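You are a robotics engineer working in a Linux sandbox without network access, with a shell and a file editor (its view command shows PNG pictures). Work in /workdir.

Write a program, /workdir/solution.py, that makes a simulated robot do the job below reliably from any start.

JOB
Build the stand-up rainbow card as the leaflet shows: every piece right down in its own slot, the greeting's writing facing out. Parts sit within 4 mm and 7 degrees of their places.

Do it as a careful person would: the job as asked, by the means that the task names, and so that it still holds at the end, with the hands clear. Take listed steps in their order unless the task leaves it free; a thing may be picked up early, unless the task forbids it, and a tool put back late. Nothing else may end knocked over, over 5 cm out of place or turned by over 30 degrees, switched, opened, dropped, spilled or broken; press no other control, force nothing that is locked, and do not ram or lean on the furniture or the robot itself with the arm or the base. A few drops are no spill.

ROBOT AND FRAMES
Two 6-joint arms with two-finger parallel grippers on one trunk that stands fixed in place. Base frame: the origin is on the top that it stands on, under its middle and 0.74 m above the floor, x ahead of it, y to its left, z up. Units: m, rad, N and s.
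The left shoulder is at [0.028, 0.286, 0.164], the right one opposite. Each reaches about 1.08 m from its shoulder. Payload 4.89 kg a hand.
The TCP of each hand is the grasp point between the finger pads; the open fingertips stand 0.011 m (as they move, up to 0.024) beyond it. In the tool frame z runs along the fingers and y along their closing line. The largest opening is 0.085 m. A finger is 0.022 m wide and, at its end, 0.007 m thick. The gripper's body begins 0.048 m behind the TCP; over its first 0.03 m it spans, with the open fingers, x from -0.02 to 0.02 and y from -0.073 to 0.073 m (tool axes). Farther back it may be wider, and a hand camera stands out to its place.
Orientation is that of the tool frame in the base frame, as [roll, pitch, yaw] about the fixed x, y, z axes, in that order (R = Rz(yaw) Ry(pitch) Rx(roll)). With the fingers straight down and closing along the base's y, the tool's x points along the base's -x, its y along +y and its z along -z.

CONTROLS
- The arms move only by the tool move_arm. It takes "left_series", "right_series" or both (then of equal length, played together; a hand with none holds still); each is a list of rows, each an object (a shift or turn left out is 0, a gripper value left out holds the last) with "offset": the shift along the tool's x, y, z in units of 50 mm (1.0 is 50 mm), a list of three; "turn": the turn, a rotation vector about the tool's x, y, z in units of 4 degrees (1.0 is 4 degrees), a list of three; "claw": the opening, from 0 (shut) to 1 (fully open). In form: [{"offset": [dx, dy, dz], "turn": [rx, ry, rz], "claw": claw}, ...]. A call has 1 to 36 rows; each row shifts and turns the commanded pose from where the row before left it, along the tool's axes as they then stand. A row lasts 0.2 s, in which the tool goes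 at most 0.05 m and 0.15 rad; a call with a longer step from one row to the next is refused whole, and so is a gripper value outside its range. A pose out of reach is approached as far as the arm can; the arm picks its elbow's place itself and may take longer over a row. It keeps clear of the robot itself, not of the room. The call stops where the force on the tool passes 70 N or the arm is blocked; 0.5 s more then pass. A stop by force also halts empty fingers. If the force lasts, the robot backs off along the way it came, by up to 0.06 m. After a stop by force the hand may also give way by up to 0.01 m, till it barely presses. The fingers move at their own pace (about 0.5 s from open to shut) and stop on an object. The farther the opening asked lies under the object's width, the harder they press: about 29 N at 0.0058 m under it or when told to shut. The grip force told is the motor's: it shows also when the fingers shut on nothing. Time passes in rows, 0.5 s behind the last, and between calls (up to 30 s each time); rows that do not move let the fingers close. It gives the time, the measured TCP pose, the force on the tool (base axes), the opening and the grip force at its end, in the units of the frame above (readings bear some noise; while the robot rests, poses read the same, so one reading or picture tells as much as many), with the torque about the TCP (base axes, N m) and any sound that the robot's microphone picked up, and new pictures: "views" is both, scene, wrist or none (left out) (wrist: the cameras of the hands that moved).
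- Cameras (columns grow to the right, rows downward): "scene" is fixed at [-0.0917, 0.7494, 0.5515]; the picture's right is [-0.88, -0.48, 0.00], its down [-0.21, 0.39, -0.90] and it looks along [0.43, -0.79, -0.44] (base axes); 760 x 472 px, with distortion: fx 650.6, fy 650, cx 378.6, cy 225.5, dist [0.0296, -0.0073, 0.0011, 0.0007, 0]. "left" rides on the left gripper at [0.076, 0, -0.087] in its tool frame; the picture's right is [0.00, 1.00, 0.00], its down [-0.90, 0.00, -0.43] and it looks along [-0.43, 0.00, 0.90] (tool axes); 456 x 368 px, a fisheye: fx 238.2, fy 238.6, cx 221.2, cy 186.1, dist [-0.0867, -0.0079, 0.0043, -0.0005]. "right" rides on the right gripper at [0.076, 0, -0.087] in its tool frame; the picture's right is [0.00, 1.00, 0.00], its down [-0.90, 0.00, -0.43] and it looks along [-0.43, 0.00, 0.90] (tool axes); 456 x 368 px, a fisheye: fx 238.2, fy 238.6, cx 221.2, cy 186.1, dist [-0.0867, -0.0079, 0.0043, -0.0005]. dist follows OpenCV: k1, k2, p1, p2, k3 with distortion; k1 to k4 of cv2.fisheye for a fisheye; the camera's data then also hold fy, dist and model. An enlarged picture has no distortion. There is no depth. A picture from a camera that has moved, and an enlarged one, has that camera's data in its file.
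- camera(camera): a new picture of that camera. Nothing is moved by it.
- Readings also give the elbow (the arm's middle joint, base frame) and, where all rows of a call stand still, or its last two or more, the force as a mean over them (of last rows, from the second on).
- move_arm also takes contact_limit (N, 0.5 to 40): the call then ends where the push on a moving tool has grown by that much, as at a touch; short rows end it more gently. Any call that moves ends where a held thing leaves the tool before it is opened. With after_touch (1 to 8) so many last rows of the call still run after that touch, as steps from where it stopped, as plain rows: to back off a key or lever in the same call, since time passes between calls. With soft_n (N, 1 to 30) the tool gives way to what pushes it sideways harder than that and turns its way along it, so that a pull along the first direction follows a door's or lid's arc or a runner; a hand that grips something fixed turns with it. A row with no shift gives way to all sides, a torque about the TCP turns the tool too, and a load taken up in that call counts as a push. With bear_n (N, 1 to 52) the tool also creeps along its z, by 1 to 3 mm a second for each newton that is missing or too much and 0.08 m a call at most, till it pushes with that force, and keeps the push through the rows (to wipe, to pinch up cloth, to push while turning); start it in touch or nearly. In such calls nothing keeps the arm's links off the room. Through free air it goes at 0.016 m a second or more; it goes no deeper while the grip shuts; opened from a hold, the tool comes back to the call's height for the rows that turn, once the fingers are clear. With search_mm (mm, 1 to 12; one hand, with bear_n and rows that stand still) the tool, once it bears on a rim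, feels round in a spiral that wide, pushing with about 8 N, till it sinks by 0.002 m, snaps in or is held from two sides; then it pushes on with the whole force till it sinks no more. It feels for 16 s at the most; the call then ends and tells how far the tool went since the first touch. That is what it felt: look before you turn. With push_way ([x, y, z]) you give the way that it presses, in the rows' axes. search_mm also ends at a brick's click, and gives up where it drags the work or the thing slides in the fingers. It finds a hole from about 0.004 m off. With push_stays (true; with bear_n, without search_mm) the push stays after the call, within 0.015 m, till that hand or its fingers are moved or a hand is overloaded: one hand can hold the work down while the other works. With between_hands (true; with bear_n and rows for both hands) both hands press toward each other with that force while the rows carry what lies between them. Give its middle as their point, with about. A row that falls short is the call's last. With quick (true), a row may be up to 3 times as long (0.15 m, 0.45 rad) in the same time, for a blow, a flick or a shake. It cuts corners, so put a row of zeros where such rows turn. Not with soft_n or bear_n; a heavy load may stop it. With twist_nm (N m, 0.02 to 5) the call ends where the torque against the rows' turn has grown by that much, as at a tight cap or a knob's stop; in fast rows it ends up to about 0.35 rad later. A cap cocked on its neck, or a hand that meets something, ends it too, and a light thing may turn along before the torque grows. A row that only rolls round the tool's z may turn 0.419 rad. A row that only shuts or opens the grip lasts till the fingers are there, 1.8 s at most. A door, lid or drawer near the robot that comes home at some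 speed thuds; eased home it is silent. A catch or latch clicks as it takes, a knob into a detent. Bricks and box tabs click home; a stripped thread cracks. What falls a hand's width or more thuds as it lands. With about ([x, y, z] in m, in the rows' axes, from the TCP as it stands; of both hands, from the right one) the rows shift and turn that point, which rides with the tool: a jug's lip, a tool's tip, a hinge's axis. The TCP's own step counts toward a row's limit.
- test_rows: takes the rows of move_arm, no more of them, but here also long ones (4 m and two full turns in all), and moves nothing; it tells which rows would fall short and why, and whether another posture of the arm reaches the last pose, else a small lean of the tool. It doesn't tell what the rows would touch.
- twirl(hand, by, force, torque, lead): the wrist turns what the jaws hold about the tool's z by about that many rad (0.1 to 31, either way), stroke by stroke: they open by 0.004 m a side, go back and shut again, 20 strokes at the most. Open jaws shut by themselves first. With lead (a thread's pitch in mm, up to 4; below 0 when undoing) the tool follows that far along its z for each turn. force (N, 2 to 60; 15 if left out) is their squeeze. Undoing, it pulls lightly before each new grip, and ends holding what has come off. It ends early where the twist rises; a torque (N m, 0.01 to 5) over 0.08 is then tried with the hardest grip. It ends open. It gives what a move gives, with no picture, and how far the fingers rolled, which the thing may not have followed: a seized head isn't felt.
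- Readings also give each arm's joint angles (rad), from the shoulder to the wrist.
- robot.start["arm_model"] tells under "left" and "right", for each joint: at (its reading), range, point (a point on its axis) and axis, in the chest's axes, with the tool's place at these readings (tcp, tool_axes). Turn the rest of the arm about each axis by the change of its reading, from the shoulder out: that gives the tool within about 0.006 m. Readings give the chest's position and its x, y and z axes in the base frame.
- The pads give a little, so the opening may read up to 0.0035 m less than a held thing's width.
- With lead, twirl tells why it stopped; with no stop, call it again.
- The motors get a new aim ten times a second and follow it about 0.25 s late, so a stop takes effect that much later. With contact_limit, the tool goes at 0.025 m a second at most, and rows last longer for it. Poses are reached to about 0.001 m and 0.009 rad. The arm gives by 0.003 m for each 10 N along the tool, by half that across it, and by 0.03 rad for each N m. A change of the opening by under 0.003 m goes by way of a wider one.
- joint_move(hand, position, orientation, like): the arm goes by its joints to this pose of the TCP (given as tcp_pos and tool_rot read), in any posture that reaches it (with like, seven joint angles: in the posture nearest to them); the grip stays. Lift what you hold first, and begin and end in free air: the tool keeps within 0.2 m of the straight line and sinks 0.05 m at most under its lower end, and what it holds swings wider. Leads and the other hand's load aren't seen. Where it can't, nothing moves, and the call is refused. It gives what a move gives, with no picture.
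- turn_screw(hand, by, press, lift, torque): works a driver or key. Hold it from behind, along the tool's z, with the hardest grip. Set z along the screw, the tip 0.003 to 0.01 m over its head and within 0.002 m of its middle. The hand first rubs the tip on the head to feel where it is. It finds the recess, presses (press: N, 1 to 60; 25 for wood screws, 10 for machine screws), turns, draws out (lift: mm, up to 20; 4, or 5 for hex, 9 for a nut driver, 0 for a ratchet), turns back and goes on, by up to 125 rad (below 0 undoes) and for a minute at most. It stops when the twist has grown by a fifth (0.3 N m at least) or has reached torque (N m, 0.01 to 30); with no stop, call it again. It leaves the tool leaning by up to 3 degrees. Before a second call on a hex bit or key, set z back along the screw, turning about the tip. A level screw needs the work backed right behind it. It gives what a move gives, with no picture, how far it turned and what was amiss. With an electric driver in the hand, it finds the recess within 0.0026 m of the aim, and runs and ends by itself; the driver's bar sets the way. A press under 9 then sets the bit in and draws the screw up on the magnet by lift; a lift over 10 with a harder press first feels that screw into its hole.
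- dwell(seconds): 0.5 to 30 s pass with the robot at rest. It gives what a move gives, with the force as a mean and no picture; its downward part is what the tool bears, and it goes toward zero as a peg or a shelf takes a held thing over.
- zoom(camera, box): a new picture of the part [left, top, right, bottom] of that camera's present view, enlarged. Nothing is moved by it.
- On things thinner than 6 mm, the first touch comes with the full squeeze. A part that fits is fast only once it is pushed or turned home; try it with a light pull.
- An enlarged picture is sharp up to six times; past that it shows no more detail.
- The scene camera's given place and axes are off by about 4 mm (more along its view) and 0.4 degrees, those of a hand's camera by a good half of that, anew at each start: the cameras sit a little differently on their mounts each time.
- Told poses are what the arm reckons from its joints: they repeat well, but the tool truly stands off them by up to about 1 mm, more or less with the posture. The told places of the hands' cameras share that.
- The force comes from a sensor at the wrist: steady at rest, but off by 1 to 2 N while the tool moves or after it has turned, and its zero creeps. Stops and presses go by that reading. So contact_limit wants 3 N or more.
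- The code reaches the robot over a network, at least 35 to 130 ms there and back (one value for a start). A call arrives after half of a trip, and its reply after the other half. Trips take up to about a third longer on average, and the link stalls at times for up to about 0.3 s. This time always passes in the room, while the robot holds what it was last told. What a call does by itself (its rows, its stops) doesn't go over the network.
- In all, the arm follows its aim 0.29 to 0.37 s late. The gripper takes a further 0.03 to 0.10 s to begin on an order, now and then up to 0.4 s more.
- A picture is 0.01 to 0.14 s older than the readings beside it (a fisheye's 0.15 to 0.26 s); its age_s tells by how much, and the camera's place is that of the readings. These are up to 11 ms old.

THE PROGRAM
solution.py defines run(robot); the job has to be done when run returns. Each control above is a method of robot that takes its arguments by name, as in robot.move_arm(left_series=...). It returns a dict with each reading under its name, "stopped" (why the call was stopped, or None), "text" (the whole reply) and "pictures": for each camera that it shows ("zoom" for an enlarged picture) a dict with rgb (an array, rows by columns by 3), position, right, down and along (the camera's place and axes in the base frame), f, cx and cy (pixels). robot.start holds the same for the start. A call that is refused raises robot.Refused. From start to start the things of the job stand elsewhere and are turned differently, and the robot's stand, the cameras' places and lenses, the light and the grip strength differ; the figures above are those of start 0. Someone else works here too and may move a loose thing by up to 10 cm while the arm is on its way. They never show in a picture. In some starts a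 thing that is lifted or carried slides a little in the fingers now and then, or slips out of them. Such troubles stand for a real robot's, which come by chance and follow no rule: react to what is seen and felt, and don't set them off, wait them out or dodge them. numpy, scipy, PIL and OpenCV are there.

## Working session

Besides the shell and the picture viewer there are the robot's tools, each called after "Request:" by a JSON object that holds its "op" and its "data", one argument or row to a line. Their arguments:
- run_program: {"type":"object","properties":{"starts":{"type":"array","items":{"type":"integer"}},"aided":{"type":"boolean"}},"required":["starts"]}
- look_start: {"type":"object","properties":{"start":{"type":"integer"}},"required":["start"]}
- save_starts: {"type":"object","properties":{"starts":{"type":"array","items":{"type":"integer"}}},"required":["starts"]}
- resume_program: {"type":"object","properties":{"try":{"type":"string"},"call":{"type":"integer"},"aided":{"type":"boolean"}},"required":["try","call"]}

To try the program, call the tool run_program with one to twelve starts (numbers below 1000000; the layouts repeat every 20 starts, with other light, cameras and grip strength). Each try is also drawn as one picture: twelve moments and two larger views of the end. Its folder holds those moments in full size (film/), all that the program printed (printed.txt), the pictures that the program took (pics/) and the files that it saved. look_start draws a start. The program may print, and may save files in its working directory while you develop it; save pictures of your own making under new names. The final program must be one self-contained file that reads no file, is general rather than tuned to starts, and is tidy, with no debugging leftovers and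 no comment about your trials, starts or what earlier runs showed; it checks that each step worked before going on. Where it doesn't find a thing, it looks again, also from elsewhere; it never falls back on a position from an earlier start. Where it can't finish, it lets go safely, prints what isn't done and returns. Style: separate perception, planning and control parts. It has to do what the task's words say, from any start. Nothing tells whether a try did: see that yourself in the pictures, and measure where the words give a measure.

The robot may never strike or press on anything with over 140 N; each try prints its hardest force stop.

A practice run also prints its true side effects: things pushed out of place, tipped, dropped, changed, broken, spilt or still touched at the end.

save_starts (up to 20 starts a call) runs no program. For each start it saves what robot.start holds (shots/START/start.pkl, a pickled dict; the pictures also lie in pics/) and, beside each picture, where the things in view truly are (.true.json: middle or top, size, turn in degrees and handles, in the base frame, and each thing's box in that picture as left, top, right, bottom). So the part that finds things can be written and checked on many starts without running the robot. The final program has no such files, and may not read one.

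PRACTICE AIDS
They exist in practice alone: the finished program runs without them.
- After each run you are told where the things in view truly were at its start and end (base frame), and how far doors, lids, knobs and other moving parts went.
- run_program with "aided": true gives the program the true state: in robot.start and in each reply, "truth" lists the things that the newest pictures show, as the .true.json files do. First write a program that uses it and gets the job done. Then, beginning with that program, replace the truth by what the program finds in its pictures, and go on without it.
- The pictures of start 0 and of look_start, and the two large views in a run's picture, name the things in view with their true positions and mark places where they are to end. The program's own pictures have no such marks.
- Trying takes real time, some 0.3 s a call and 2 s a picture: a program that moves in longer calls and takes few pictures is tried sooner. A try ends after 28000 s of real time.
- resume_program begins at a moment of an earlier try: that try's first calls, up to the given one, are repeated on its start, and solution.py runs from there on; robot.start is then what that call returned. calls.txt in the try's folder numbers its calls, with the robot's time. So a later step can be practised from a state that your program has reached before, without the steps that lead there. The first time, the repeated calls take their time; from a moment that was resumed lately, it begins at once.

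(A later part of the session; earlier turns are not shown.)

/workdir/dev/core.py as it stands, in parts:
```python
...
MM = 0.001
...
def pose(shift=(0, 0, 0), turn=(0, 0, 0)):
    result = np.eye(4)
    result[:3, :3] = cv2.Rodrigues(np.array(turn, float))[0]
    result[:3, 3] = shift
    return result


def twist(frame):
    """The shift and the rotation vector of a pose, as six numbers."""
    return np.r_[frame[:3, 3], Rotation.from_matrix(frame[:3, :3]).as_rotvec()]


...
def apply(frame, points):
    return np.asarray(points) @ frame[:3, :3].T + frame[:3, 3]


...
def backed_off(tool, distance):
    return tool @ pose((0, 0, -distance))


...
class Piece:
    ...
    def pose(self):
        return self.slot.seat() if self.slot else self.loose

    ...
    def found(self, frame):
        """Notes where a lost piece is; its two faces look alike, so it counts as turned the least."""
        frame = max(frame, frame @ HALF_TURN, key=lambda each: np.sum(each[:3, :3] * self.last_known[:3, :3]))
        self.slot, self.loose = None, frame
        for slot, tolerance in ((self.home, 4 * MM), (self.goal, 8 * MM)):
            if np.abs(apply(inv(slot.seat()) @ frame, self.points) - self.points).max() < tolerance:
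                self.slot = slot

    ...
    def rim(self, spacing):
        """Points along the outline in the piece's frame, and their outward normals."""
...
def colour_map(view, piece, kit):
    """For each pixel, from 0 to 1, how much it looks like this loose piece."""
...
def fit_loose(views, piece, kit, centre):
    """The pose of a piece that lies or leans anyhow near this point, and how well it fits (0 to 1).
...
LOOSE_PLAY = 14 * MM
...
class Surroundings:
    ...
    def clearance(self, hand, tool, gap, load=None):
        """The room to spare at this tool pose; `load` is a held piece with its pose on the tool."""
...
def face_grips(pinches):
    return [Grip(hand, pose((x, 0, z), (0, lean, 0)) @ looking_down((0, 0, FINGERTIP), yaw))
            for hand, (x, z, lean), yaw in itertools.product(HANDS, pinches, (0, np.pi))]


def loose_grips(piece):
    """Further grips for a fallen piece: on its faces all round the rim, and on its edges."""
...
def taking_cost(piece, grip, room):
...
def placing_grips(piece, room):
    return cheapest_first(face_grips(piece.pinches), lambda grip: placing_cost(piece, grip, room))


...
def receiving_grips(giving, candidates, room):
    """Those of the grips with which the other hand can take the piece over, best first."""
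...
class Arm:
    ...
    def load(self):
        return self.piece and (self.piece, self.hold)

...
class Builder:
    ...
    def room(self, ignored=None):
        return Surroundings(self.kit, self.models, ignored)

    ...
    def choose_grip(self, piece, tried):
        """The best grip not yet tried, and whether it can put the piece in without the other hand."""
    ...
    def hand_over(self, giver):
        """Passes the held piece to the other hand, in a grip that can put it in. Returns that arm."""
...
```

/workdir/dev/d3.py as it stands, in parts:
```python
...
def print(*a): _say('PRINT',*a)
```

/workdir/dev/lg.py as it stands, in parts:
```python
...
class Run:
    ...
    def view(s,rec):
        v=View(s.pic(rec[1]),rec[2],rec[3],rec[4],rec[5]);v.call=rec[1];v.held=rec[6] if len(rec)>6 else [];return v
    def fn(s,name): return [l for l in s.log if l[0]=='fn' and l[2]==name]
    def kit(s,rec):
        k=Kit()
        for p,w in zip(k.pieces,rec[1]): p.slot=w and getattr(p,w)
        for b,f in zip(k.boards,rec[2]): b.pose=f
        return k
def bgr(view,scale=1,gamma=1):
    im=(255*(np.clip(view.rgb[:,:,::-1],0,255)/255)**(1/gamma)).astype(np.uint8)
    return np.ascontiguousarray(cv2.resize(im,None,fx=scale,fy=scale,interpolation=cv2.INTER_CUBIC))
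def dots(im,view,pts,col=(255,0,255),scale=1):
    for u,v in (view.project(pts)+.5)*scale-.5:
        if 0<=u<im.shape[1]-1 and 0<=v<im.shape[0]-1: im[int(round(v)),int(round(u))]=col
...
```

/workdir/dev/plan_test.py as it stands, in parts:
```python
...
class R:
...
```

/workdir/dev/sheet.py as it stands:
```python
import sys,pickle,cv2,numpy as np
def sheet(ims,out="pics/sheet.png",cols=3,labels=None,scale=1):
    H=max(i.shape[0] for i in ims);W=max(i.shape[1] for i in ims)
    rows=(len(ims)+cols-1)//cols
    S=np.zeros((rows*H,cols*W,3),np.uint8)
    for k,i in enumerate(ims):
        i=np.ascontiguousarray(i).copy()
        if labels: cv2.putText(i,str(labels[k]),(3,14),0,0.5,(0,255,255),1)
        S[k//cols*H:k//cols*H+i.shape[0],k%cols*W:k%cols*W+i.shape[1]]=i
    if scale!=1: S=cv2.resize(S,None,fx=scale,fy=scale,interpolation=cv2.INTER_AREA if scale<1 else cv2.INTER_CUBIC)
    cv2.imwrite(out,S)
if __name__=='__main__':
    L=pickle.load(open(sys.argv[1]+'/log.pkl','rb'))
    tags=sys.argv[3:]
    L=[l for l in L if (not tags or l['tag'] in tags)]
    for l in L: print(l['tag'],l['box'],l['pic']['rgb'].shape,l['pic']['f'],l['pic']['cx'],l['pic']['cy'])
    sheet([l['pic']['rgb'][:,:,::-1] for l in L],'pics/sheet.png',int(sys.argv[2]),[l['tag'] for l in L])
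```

```bash
cd /workdir; cat > dev/ev2.sh <<'E'
#!/bin/bash
for d in "$@"; do echo "== $d"; grep -E "PRINT|fit_loose|> hand_over|choose_grip.*(False|w[0-9][0-9])" runs/$d/trace.txt | sed -E 's/ cpu.*//; s/^\[([0-9]+) [0-9.]+\] */\1 /; s/fit_loose.*\], (-?[0-9.]{4}).*/F\1/; s/PRINT The ([a-z ]*): laid./\n\1:/; s/PRINT The [a-z ]*: (.{14}).*/"\1"/; s/choose_grip.*Grip\((.)[a-z]* .*(w[0-9]+).*/G\1\2/; s/> hand_over.*/HO/' | awk '{printf "%s%s", ($0 ~ /:$/ ? "\n" : " "), $0}' | sed -E 's/ [0-9]+ F/ F/g' | cut -c1-330; echo; done
E
chmod +x dev/ev2.sh; dev/ev2.sh 021_start{0,2,9,16}
```

```text
== 021_start0
 51 
greeting banner: F0.29 F0.41 75 "no hand can ta" F0.43 90 "no hand can ta" F0.41 105 "no hand can ta" F0.42 120 "no hand can ta" F0.42 135 "no hand can ta" F0.41 150 "no hand can ta" 189 
right cloud: F0.80 204 "no hand can ta" F0.82 219 "no hand can ta" F0.82 234 "no hand can ta" F0.82 249 "no hand can ta" F0.80 264 "no hand can ta" F0.81 279 "no hand can ta" 319 
blue arch: F0.75 337 Grw12 343 "the fingers di" F0.73 361 Grw12 367 "the fingers di" F0.71 382 "no hand can ta" F0.72 400 Grw12 406 "the fingers di" F0.75 424 Grw12 430 "the fingers di" F0.72 445 "no hand can ta" 484 
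yellow arch: F0.40 571 
red arch: F0.20 598 "it has fallen " F0.10 625 "it has fallen " F0.20 652 "it has fallen " 670 "it has fallen " F0.12 697 "it has fallen " F0.14 724 "it has fallen " 760 
purple balloon: F0.72 776 Glw6 782 HO 850 
pink balloon: F0.17 F0.33 F0.15 F0.32 F0.32 F0.09 932 "it has fallen " F0.19 F0.37 F0.34 F0.32 F0.32 F0.14 1004 "it has fallen " F0.17 F0.32 F0.18 F0.13 F0.33 1068 "it has fallen " F0.16 F0.33 F0.20 F0.11 F0.33 1132 "it has fallen " F0.19 F0.32 F0.19 F0.32 F0.33 F0.17 1204 "it has fallen " F0.17 F0.33 F0.18 F0.12 F0.33 F0.16 127

== 021_start2
 76 
left cloud: F0.85 91 "no hand can ta" F0.84 106 "no hand can ta" F0.84 121 "no hand can ta" F0.84 136 "no hand can ta" F0.83 151 "no hand can ta" F0.84 166 "no hand can ta" 208 
purple arch: F0.79 224 Glw13 230 HO 230 "it could not b" F0.77 263 Glw13 269 HO 269 "it could not b" F0.10 309 "it has fallen " F0.10 336 "it has fallen " F0.10 363 "it has fallen " F0.09 390 "it has fallen " 431 
green arch: F0.41 511 
orange arch: F0.26 F0.11 F0.20 F0.07 565 "it has fallen " F0.11 F0.10 F0.07 610 "it has fallen " F0.23 F0.08 F0.06 655 "it has fallen " F0.12 F0.09 F0.07 700 "it has fallen " F0.09 F0.25 F0.25 F0.07 F0.07 765 "it has fallen " F0.09 F0.08 F0.06 810 "it has fallen " 854 
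sun: F0.47 870 Glw6 876 HO 943 
teal balloon: F0.59 961 Grw6 967 "the fingers di" F0.62 985 Grw6 991 "the fingers di" F0.59 1007 Glw6 1013 "the fingers di" F0.60 1031 Grw6 1037 "the fingers di" F0.64 1053 Glw6 1059 "the fingers di" F0.66 1075 Glw6 1081 HO 1087 "it slipped out" 1151 PRINT The card is built.

== 021_start9
 51 
greeting banner: F0.35 F0.24 F0.14 F0.22 F0.36 F0.14 128 "it has fallen " F0.34 F0.23 F0.28 F0.16 F0.35 F0.17 248 "it has fallen " F0.35 F0.20 F0.31 F0.18 F0.18 F0.36 355 "it has fallen " F0.34 F0.22 F0.09 F0.23 F0.37 F0.17 430 "it has fallen " F0.35 F0.37 F0.17 F0.19 F0.36 F0.18 511 "it has fallen " F0.34 F0.22 F0.16 F0.35 F0.3
right cloud: F0.85 655 Glw34 661 HO 732 
blue arch: F0.73 750 Glw13 756 HO 831 
yellow arch: F0.70 849 Glw12 855 HO 933 
red arch: F0.10 F0.17 971 "it has fallen " F0.10 F0.35 1009 "it has fallen " F0.14 F0.34 1047 "it has fallen " F0.27 F0.35 1085 "it has fallen " F0.29 F0.35 1123 "it has fallen " F0.28 F0.34 1161 "it has fallen " 1199 
purple balloon: F0.43 1214 "no hand can ta" F0.44 1229 "no hand can ta" F0.41 1244 "no hand can ta" F0.43 1259 "no hand can ta" F0.45 1274 "no hand can ta" F0.46 1289 "no hand can ta" 1330 
pink balloon: F0.47 1345 "no hand can ta" F0.45 1360 "no hand can ta" F0.46 1375 "no hand can ta" F0.47 1390 "no hand can ta" F0.46 1405 "no hand can ta" F0.45 1420 "no hand can ta" 1502 "it does not go" 1604 "it does not go" F0.19 F0.15 F0.30 F0.15 F0.16 F0.14 1694 "it has fallen " F0.18 F0.15 F0.30 F0.15 F0.16 F0.14 1769 "it h

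== 021_start16
 80 
left cloud: F0.67 95 "no hand can ta" F0.66 110 "no hand can ta" F0.67 125 "no hand can ta" F0.67 140 "no hand can ta" F0.66 155 "no hand can ta" F0.65 170 "no hand can ta" 209 
purple arch: F0.66 227 Grw12 233 HO 302 "it slipped out" 320 "it has fallen " 348 "it has fallen " 366 "it has fallen " 384 "it has fallen " 402 "it has fallen " 423 "it has fallen " 478 
orange arch: F0.09 F0.11 F0.07 F0.16 F0.07 542 "it has fallen " F0.09 F0.10 F0.06 F0.13 F0.07 606 "it has fallen " F0.07 F0.21 F0.07 F0.12 F0.07 670 "it has fallen " F0.09 F0.10 F0.06 F0.15 F0.08 734 "it has fallen " F0.09 F0.09 F0.06 F0.16 F0.06 798 "it has fallen " F0.26 F0.10 F0.06 F0.11 F0.10 862 "it has fallen " 906 
sun: F0.51 922 Glw6 928 HO 932 "it slipped out" F0.38 F0.40 962 "no hand can ta" F0.37 F0.41 992 "no hand can ta" F0.39 F0.38 F0.40 1037 "no hand can ta" F0.40 F0.38 F0.39 1082 "it has fallen " F0.41 1097 "no hand can ta" 1188 "it does not go" 1289 "it does not go" F0.32 F0.11 F0.12 F0.12 F0.31 F0.04 1365 "it has fallen " F0.30 
teal balloon: F0.69 1745 Glw6 1751 HO 1755 "it slipped out" F0.67 1773 Grw6 1779 HO 1941 "it does not go" 2053 "it does not go" F0.21 F0.15 F0.20 F0.14 F0.15 F0.17 2144 "it has fallen " F0.17 F0.14 F0.19 F0.14 F0.15 F0.16 2218 "it has fallen " F0.22 F0.15 F0.20 F0.14 F0.14 F0.17 2292 "it has fallen " F0.20 F0.14 F0.19 F0.14 F0.1
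```

```bash
cd /workdir; cat > dev/lo.py <<'E'
from lg import *
def case(r,n):
    l=[l for l in r.fn('fit_loose') if l[1]>=n][0];a=l[3];kit=r.kit(a[2]);p=[p for p in kit.pieces if p.name==a[1][1]][0];p.last_known=a[1][2]
    return l[1],[r.view(v) for v in a[0]],p,kit,a[3],l[5]
def true_of(r,n,p):
    key=p.name.split()[0] if not 'cloud' in p.name else 'cloud'
    for k in range(n,0,-1):
        c=[t for t in r.calls[k][4].get('truth',[]) if key in t['name'] and p.name.split()[-1] in t['name']]
        if c and (key!='cloud' or len(c)==2 or c[0]['tilt']>5): return max(c,key=lambda t:t['tilt'])
if __name__=='__main__':
    ims=[];R={}
    for a in sys.argv[1:]:
        name,n=a.split('@');r=R.get(name) or R.setdefault(name,Run(name));n,views,p,kit,c,(fr,sc)=case(r,int(n));t=true_of(r,n,p)
        if os.environ.get('REFIT'): fr,sc=fit_loose(views,p,kit,c)
        print(a,n,p.name,c,round(sc,2),{k:v for k,v in t.items() if k not in('name','box','size')})
        for v in views:
            im=bgr(v,1,1.3);dots(im,v,apply(fr,p.rim(3e-3)[0]),(255,255,0));ims.append(im)
        m=colour_map(views[0],p,kit);ims.append(np.dstack([m*255]*3).astype(np.uint8))
    sheet(ims,cols=4,scale=.7)
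E
python3 dev/lo.py 21:0@75 21:0@590 21:2@520 21:9@52 21:9@1340
```

```text
21:0@75 75 greeting banner [ 0.5  -0.16  0.02] 0.41 {'centre': [0.463, 0.111, 0.02], 'yaw': -84.0, 'tilt': 0, 'foot_top_z': [0.0, 0.039]}
21:0@590 613 red arch [0.48 0.13 0.02] 0.11 {'centre': [0.459, 0.207, 0.071], 'yaw': -87.0, 'tilt': 5, 'foot_top_z': [0.003, 0.139]}
21:2@520 526 orange arch [0.42 0.26 0.02] 0.26 {'centre': [0.458, 0.245, 0.054], 'yaw': -90.0, 'tilt': 1, 'foot_top_z': [0.0, 0.107]}
21:9@52 66 greeting banner [0.51 0.01 0.02] 0.35 {'centre': [0.242, 0.022, 0.02], 'yaw': -86.0, 'tilt': 0, 'foot_top_z': [0.0, 0.039]}
21:9@1340 1345 pink balloon [ 0.3  -0.06  0.02] 0.48 {'centre': [0.291, -0.083, 0.06], 'yaw': -87.0, 'tilt': 27, 'foot_top_z': [0.0, 0.12]}
```

View /workdir/pics/sheet.png

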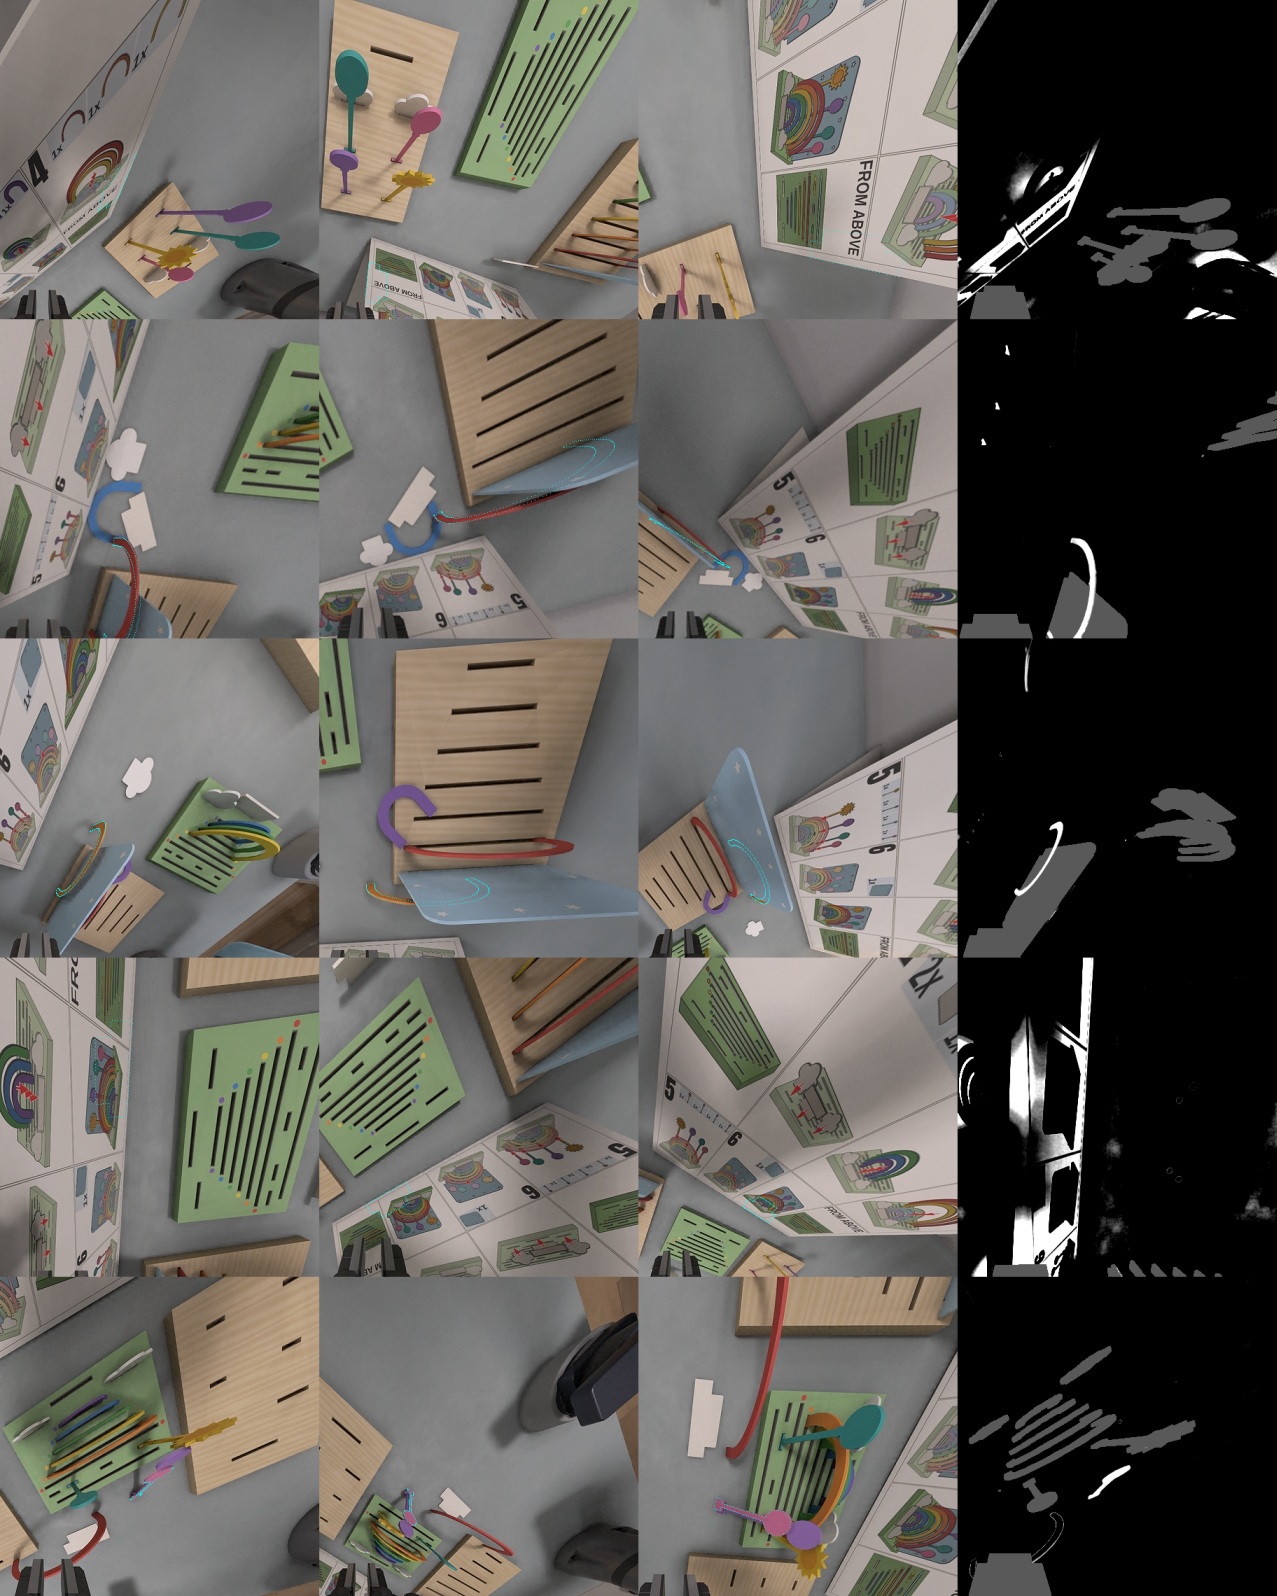

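```bash
cd /workdir; show(){ awk -v a=$2 -v b=$3 '{n=substr($1,2)+0} n>=a&&n<=b' runs/$1/trace.txt | grep -v -E "fit_board|> pick|! pick" | sed -E 's/ [0-9.]+\] +/] /; s/  +/ /g; s/ cpu.*//' | cut -c1-135; echo; }; show 021_start0 334 343; show 021_start2 958 967; show 021_start2 1077 1087; show 021_start2 224 232; show 021_start16 924 932;  show 021_start16 1747 1755; show 021_start16 299 302; python3 - <<'E'
import json,glob,numpy as np
for s in range(20):
    T={}
    for f in glob.glob(f'shots/{s}/pics/*.true.json'):
        for t in json.load(open(f))['things']: T[t['name']]=t
    l=T['rainbow card leaflet']
    if s==0: print(l)
    print(round(l['centre'][0]-(T['yellow rainbow arch']['centre'][0]+T['greeting banner']['centre'][0]+.085)/2,3),l['yaw'],end='; ')
E
```

```text
[334] fit_loose blue arch -> ([ 440.23 102.19 1.33 1166.29 1223. 1252.34], 0.7581)
[336] move l 20 [438.8 349.9 420. ] F [-1.4, 4.4, -1.4] gap 0.012 0.1 
[337] choose_grip blue arch -> (Grip(right x38 side1.0 lean-90 w12), False)
[339] move r 31 [455. 63.4 59.8] F [1.47, 1.21, -2.28] gap 0.026 0.1 
[340] move r 8 4 [455.4 63. 31.4] F [0.6, 0.0, 0.5] gap 0.026 0.0 
[341] move r 12 4 [455.9 63.2 27. ] F [0.0, -0.8, 0.9] gap 0.026 0.1 stopped in row 6 (right hand): TOUCH
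[342] move r 8 [456. 63.7 27.1] F [-0.73, -0.71, 2.78] gap 0.0 18.8 
[343] move r 3 [456.1 63.5 26.9] F [0.0, -1.18, 2.7] gap 0.026 0.2 
[343] PRINT The blue arch: the fingers did not close on it.
[343] > find_fallen blue arch

[958] fit_loose teal balloon -> ([ 389.71 160.08 4.35 1238.87 1213.68 1177.75], 0.5936)
[960] move l 20 [438.8 350.5 419.7] F [-2.9, 0.5, -0.3] gap 0.0119 0.1 
[961] choose_grip teal balloon -> (Grip(right x0 side1.0 lean90 w6), False)
[963] move r 19 [474.5 159.2 60.6] F [-2.5, 1.3, 6.23] gap 0.0202 0.1 
[964] move r 8 4 [473.9 158.9 31.7] F [-0.1, 0.5, -0.4] gap 0.0202 0.1 
[965] move r 12 4 [473.9 159.3 26.9] F [0.5, -0.2, 0.3] gap 0.0202 0.0 stopped in row 7 (right hand): TOUCH
[966] move r 8 [474. 159.7 26.7] F [-0.38, 0.42, 2.61] gap 0.0 29.4 
[967] move r 3 [473.6 158.9 26.7] F [-0.18, -0.52, 3.52] gap 0.0202 0.2 
[967] PRINT The teal balloon: the fingers did not close on it.
[967] > find_fallen teal balloon

[1077] move l 27 [426.8 138.4 59.7] F [-2.05, 0.6, -0.41] gap 0.0194 0.2 
[1078] move l 8 4 [425.9 137.9 31.5] F [0.2, 0.0, 0.2] gap 0.0194 0.1 
[1079] move l 12 4 [425.7 138.2 24.1] F [-0.1, 0.0, 0.1] gap 0.0194 0.0 stopped in row 7 (left hand): TOUCH
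[1080] move l 8 [426. 138.2 24.5] F [-0.95, 0.53, 3.12] gap 0.0061 33.9 
[1081] move l 7 8 [426.1 137.9 48.4] F [0.1, -0.1, -0.5] gap 0.0061 33.9 
[1081] pick teal balloon -> left
[1081] > hand_over left
[1083] move r 13 [ 361.5 -175.8 497.8] F [-2.93, -2.25, 2.97] gap 0.031 0.1 stopped in row 13 (left hand): the held thing left the tool
[1085] move r 6 [ 361.4 -175.9 497.7] F [-2.54, -2.74, 2.74] gap 0.031 0.0 
[1087] move l 25 [362.3 60.1 376.3] F [2.22, -0.33, -0.66] gap 0.0 29.1 
[1087] ! hand_over Trouble('it slipped out of the fingers')
[1087] PRINT The teal balloon: it slipped out of the fingers.

[224] choose_grip purple arch -> (Grip(left x18 side-1.0 lean-45 w13), False)
[226] move l 22 [414.9 79.4 62.5] F [1.17, -0.36, -0.65] gap 0.0274 0.1 
[227] move l 8 4 [413.6 77.6 34.2] F [-0.2, 0.6, 0.0] gap 0.0274 0.1 
[228] move l 12 4 [413.3 77.5 27.7] F [-0.1, 0.0, 1.1] gap 0.0274 0.0 stopped in row 8 (left hand): TOUCH
[229] move l 8 [413. 77.5 27.8] F [0.17, 0.34, 2.87] gap 0.0158 35.8 
[230] move l 7 8 [412.9 76.9 52.2] F [-0.2, 0.1, 0.0] gap 0.0158 35.5 
[230] pick purple arch -> left
[230] > hand_over left
[230] ! hand_over Trouble('it could not be passed to the other hand')
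[230] PRINT The purple arch: it could not be passed to the other hand.
[230] > place left wide rack
[232] move l 19 [258.7 292. 272.5] F [0.38, -1.56, -0.44] gap 0.0158 35.8 

[924] move l 13 [366.5 90.3 57.6] F [1.24, 0.0, -0.32] gap 0.0199 0.2 
[925] move l 8 4 [366.5 90.9 28.4] F [-0.4, -0.2, -0.4] gap 0.0199 0.0 
[926] move l 12 4 [366.9 90.8 25.1] F [1.0, -0.1, 0.7] gap 0.0199 0.1 stopped in row 5 (left hand): TOUCH
[927] move l 8 [367. 90.8 24.9] F [0.19, 0.23, 2.71] gap 0.006 25.6 
[928] move l 7 8 [366.6 91.1 48.2] F [0.0, 0.1, -0.7] gap 0.006 25.9 
[928] pick sun -> left
[928] > hand_over left
[930] move r 13 [ 360.7 -173.6 499.9] F [0.27, -2.98, -2.85] gap 0.0307 0.0 
[932] move l 36 [363. 66.5 333.1] F [0.4, -3.5, -1.2] gap 0.0 21.9 stopped in row 33 (left hand): the held thing left the tool; the com
[932] ! hand_over Trouble('it slipped out of the fingers')
[932] PRINT The sun: it slipped out of the fingers.
[932] > find_fallen sun

[1747] move l 28 [374.9 89.9 59.3] F [0.22, -4.11, -2.2] gap 0.0199 0.1 
[1748] move l 8 4 [373.4 88.1 29.8] F [0.1, 0.3, -0.3] gap 0.0199 0.1 
[1749] move l 12 4 [373.6 87.9 25.1] F [0.4, -0.5, 0.6] gap 0.0199 0.1 stopped in row 5 (left hand): TOUCH
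[1750] move l 8 [373.7 88. 25.4] F [0.07, -0.36, 3.06] gap 0.006 25.4 
[1751] move l 7 8 [373.7 88.1 49.4] F [0.2, 0.1, -0.5] gap 0.006 25.9 
[1751] pick teal balloon -> left
[1751] > hand_over left
[1753] move r 12 [ 360.9 -150.1 498.7] F [0.1, -3.19, -2.22] gap 0.0307 0.0 
[1755] move l 23 [374.3 87.8 119.8] F [-0.4, 0.7, 1.5] gap 0.0 22.1 stopped in row 4 (left hand): the held thing left the tool; the com
[1755] ! hand_over Trouble('it slipped out of the fingers')
[1755] PRINT The teal balloon: it slipped out of the fingers.
[1755] > find_fallen teal balloon

[300] move l 8 4 [306.5 240. 93.1] F [-0.06, 0.39, -0.26] gap 0.012 0.1 
[301] move l 3 [306.5 240. 93.1] F [-0.21, 0.51, 0.12] gap 0.0029 21.9 
[302] move l 7 8 [306.2 239.7 117.8] F [-0.3, 0.6, -0.4] gap 0.0 20.3 
[302] PRINT The green arch: it slipped out of the fingers.
[302] > find_fallen green arch

{'name': 'rainbow card leaflet', 'centre': [0.605, -0.018, 0.133], 'size': [0.42, 0.193, 0.265], 'yaw': -93.0, 'tilt': 0, 'foot_top_z': [0.0, 0.265], 'box': [0, 102, 242, 294]}
0.261 -93.0; 0.252 -89.0; 0.25 -88.0; 0.25 -89.0; 0.248 -89.0; 0.243 -89.0; 0.257 -93.0; 0.263 -90.0; 0.258 -92.0; 0.26 -89.0; 0.254 -94.0; 0.254 -94.0; 0.246 -90.0; 0.24 -90.0; 0.255 -86.0; 0.244 -88.0; 0.256 -87.0; 0.246 -86.0; 0.261 -93.0; 0.239 -92.0; 
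```

```bash
cd /workdir; cat > dev/lw.py <<'E'
from lo import *
from plan_test import R
for a in sys.argv[1:]:
    name,n=a.split('@');r=Run(name);n,views,p,kit,c,(fr,sc)=case(r,int(n));b=Builder(R(int(name.split(':')[1])%20));b.kit=kit;p.found(fr);room=b.room(p)
    print(a,p.name,twist(fr)[:3],fr[:3,1],fr[:3,2])
    pl=placing_grips(p,room);print(' placing',len(pl),{g.hand for g in pl})
    o=[]
    for g in face_grips(p.pinches)+loose_grips(p):
        t=p.pose@g.on_piece
        if t[2,2]<-.3 and g.hand=='left':
            gap=g.width+LOOSE_PLAY
            o.append(f"w{g.width*1e3:.0f} {[round(max(-99,1e3*room.clearance(g.hand,backed_off(t,d*MM),gap))) for d in (4,18)]} {taking_cost(p,g,room):.1f} R{len(receiving_grips(g,pl,room))}")
    print(' ',*o[:14],sep=' | ')
E
python3 dev/lw.py 21:2@90 21:16@94 21:2@223 21:9@1340 21:9@1210 21:16@1096; python3 dev/lo.py 21:2@958 21:0@334 21:16@1096 20:26@460 21:2@425
```

```text
21:2@90 left cloud [0.455 0.072 0.004] [ 0.006 -0.005  1.   ] [-1.     0.011  0.006]
 placing 24 {'right', 'left'}
  | w34 [-6, -5] inf R11 | w34 [-6, -5] inf R11 | w60 [1, 14] 1.1 R0 | w60 [1, 14] 1.1 R0
21:16@94 left cloud [0.467 0.012 0.004] [-0.021 -0.005  1.   ] [-0.999 -0.037 -0.021]
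 placing 40 {'right', 'left'}
  | w34 [-33, -30] inf R18 | w34 [-33, -30] inf R18 | w60 [-13, -12] inf R0 | w60 [-13, -12] inf R0
21:2@223 purple arch [0.457 0.097 0.003] [0.042 0.065 0.997] [-0.996 -0.081  0.047]
 placing 34 {'right', 'left'}
  | w13 [7, 17] 0.0 R0 | w13 [7, 21] 0.0 R0 | w13 [7, 21] 0.0 R1 | w13 [7, 21] 0.0 R1 | w13 [6, 14] 0.0 R6 | w13 [6, 20] 0.0 R6 | w12 [-2, 0] inf R9 | w12 [-2, 0] inf R9 | w12 [3, 9] 0.3 R14 | w12 [3, 9] 0.3 R14
21:9@1340 pink balloon [ 0.26  -0.085  0.001] [-0.89  -0.041  0.454] [0.453 0.024 0.891]
 placing 12 {'right', 'left'}
  | w3 [-20, -8] inf R0 | w3 [-20, -8] inf R0 | w3 [-29, -16] inf R0 | w3 [-29, -16] inf R0 | w3 [-8, 1] inf R0 | w3 [-8, 1] inf R0 | w3 [-34, -21] inf R0 | w3 [-34, -21] inf R0 | w3 [-2, 2] inf R0 | w3 [-2, 2] inf R0 | w3 [-24, -13] inf R0 | w3 [-24, -13] inf R0 | w3 [-15, -3] inf R0 | w3 [-15, -3] inf R0
21:9@1210 purple balloon [ 0.265 -0.089  0.002] [-0.893 -0.028  0.45 ] [0.449 0.027 0.893]
 placing 28 {'right', 'left'}
  | w3 [-8, -6] inf R0 | w3 [-8, -6] inf R0 | w3 [-10, -8] inf R0 | w3 [-10, -8] inf R0 | w3 [-8, -5] inf R0 | w3 [-8, -5] inf R0 | w3 [-14, -8] inf R0 | w3 [-14, -8] inf R0 | w3 [-8, -4] inf R0 | w3 [-8, -4] inf R0 | w3 [-9, -7] inf R0 | w3 [-9, -7] inf R0 | w3 [-7, -6] inf R0 | w3 [-7, -6] inf R0
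21:16@1096 sun [0.441 0.043 0.017] [ 0.004 -0.011 -1.   ] [-0.975 -0.221 -0.002]
 placing 20 {'right', 'left'}
  | w6 [-28, -24] inf R10 | w6 [-28, -24] inf R10 | w6 [-20, -14] inf R10 | w6 [-20, -14] inf R10 | w6 [-5, 2] inf R10 | w6 [-5, 2] inf R10
21:2@958 958 teal balloon [0.39 0.16 0.02] 0.59 {'centre': [0.469, 0.158, 0.002], 'yaw': -91.0, 'tilt': 90, 'foot_top_z': [0.0, 0.003]}
21:0@334 334 blue arch [0.48 0.11 0.02] 0.76 {'centre': [0.476, 0.103, 0.002], 'yaw': -87.0, 'tilt': 90, 'foot_top_z': [0.0, 0.003]}
21:16@1096 1097 sun [0.32 0.01 0.02] 0.42 {'centre': [0.364, 0.026, 0.021], 'yaw': 103.0, 'tilt': 90, 'foot_top_z': [0.019, 0.022]}
20:26@460 460 pink balloon [ 0.37 -0.13  0.02] 0.41 {'centre': [0.366, -0.148, 0.071], 'yaw': -92.0, 'tilt': 0, 'foot_top_z': [0.004, 0.137]}
21:2@425 446 green arch [0.46 0.1  0.02] 0.42 {'centre': [0.457, 0.151, 0.051], 'yaw': -90.0, 'tilt': 11, 'foot_top_z': [0.0, 0.102]}
```

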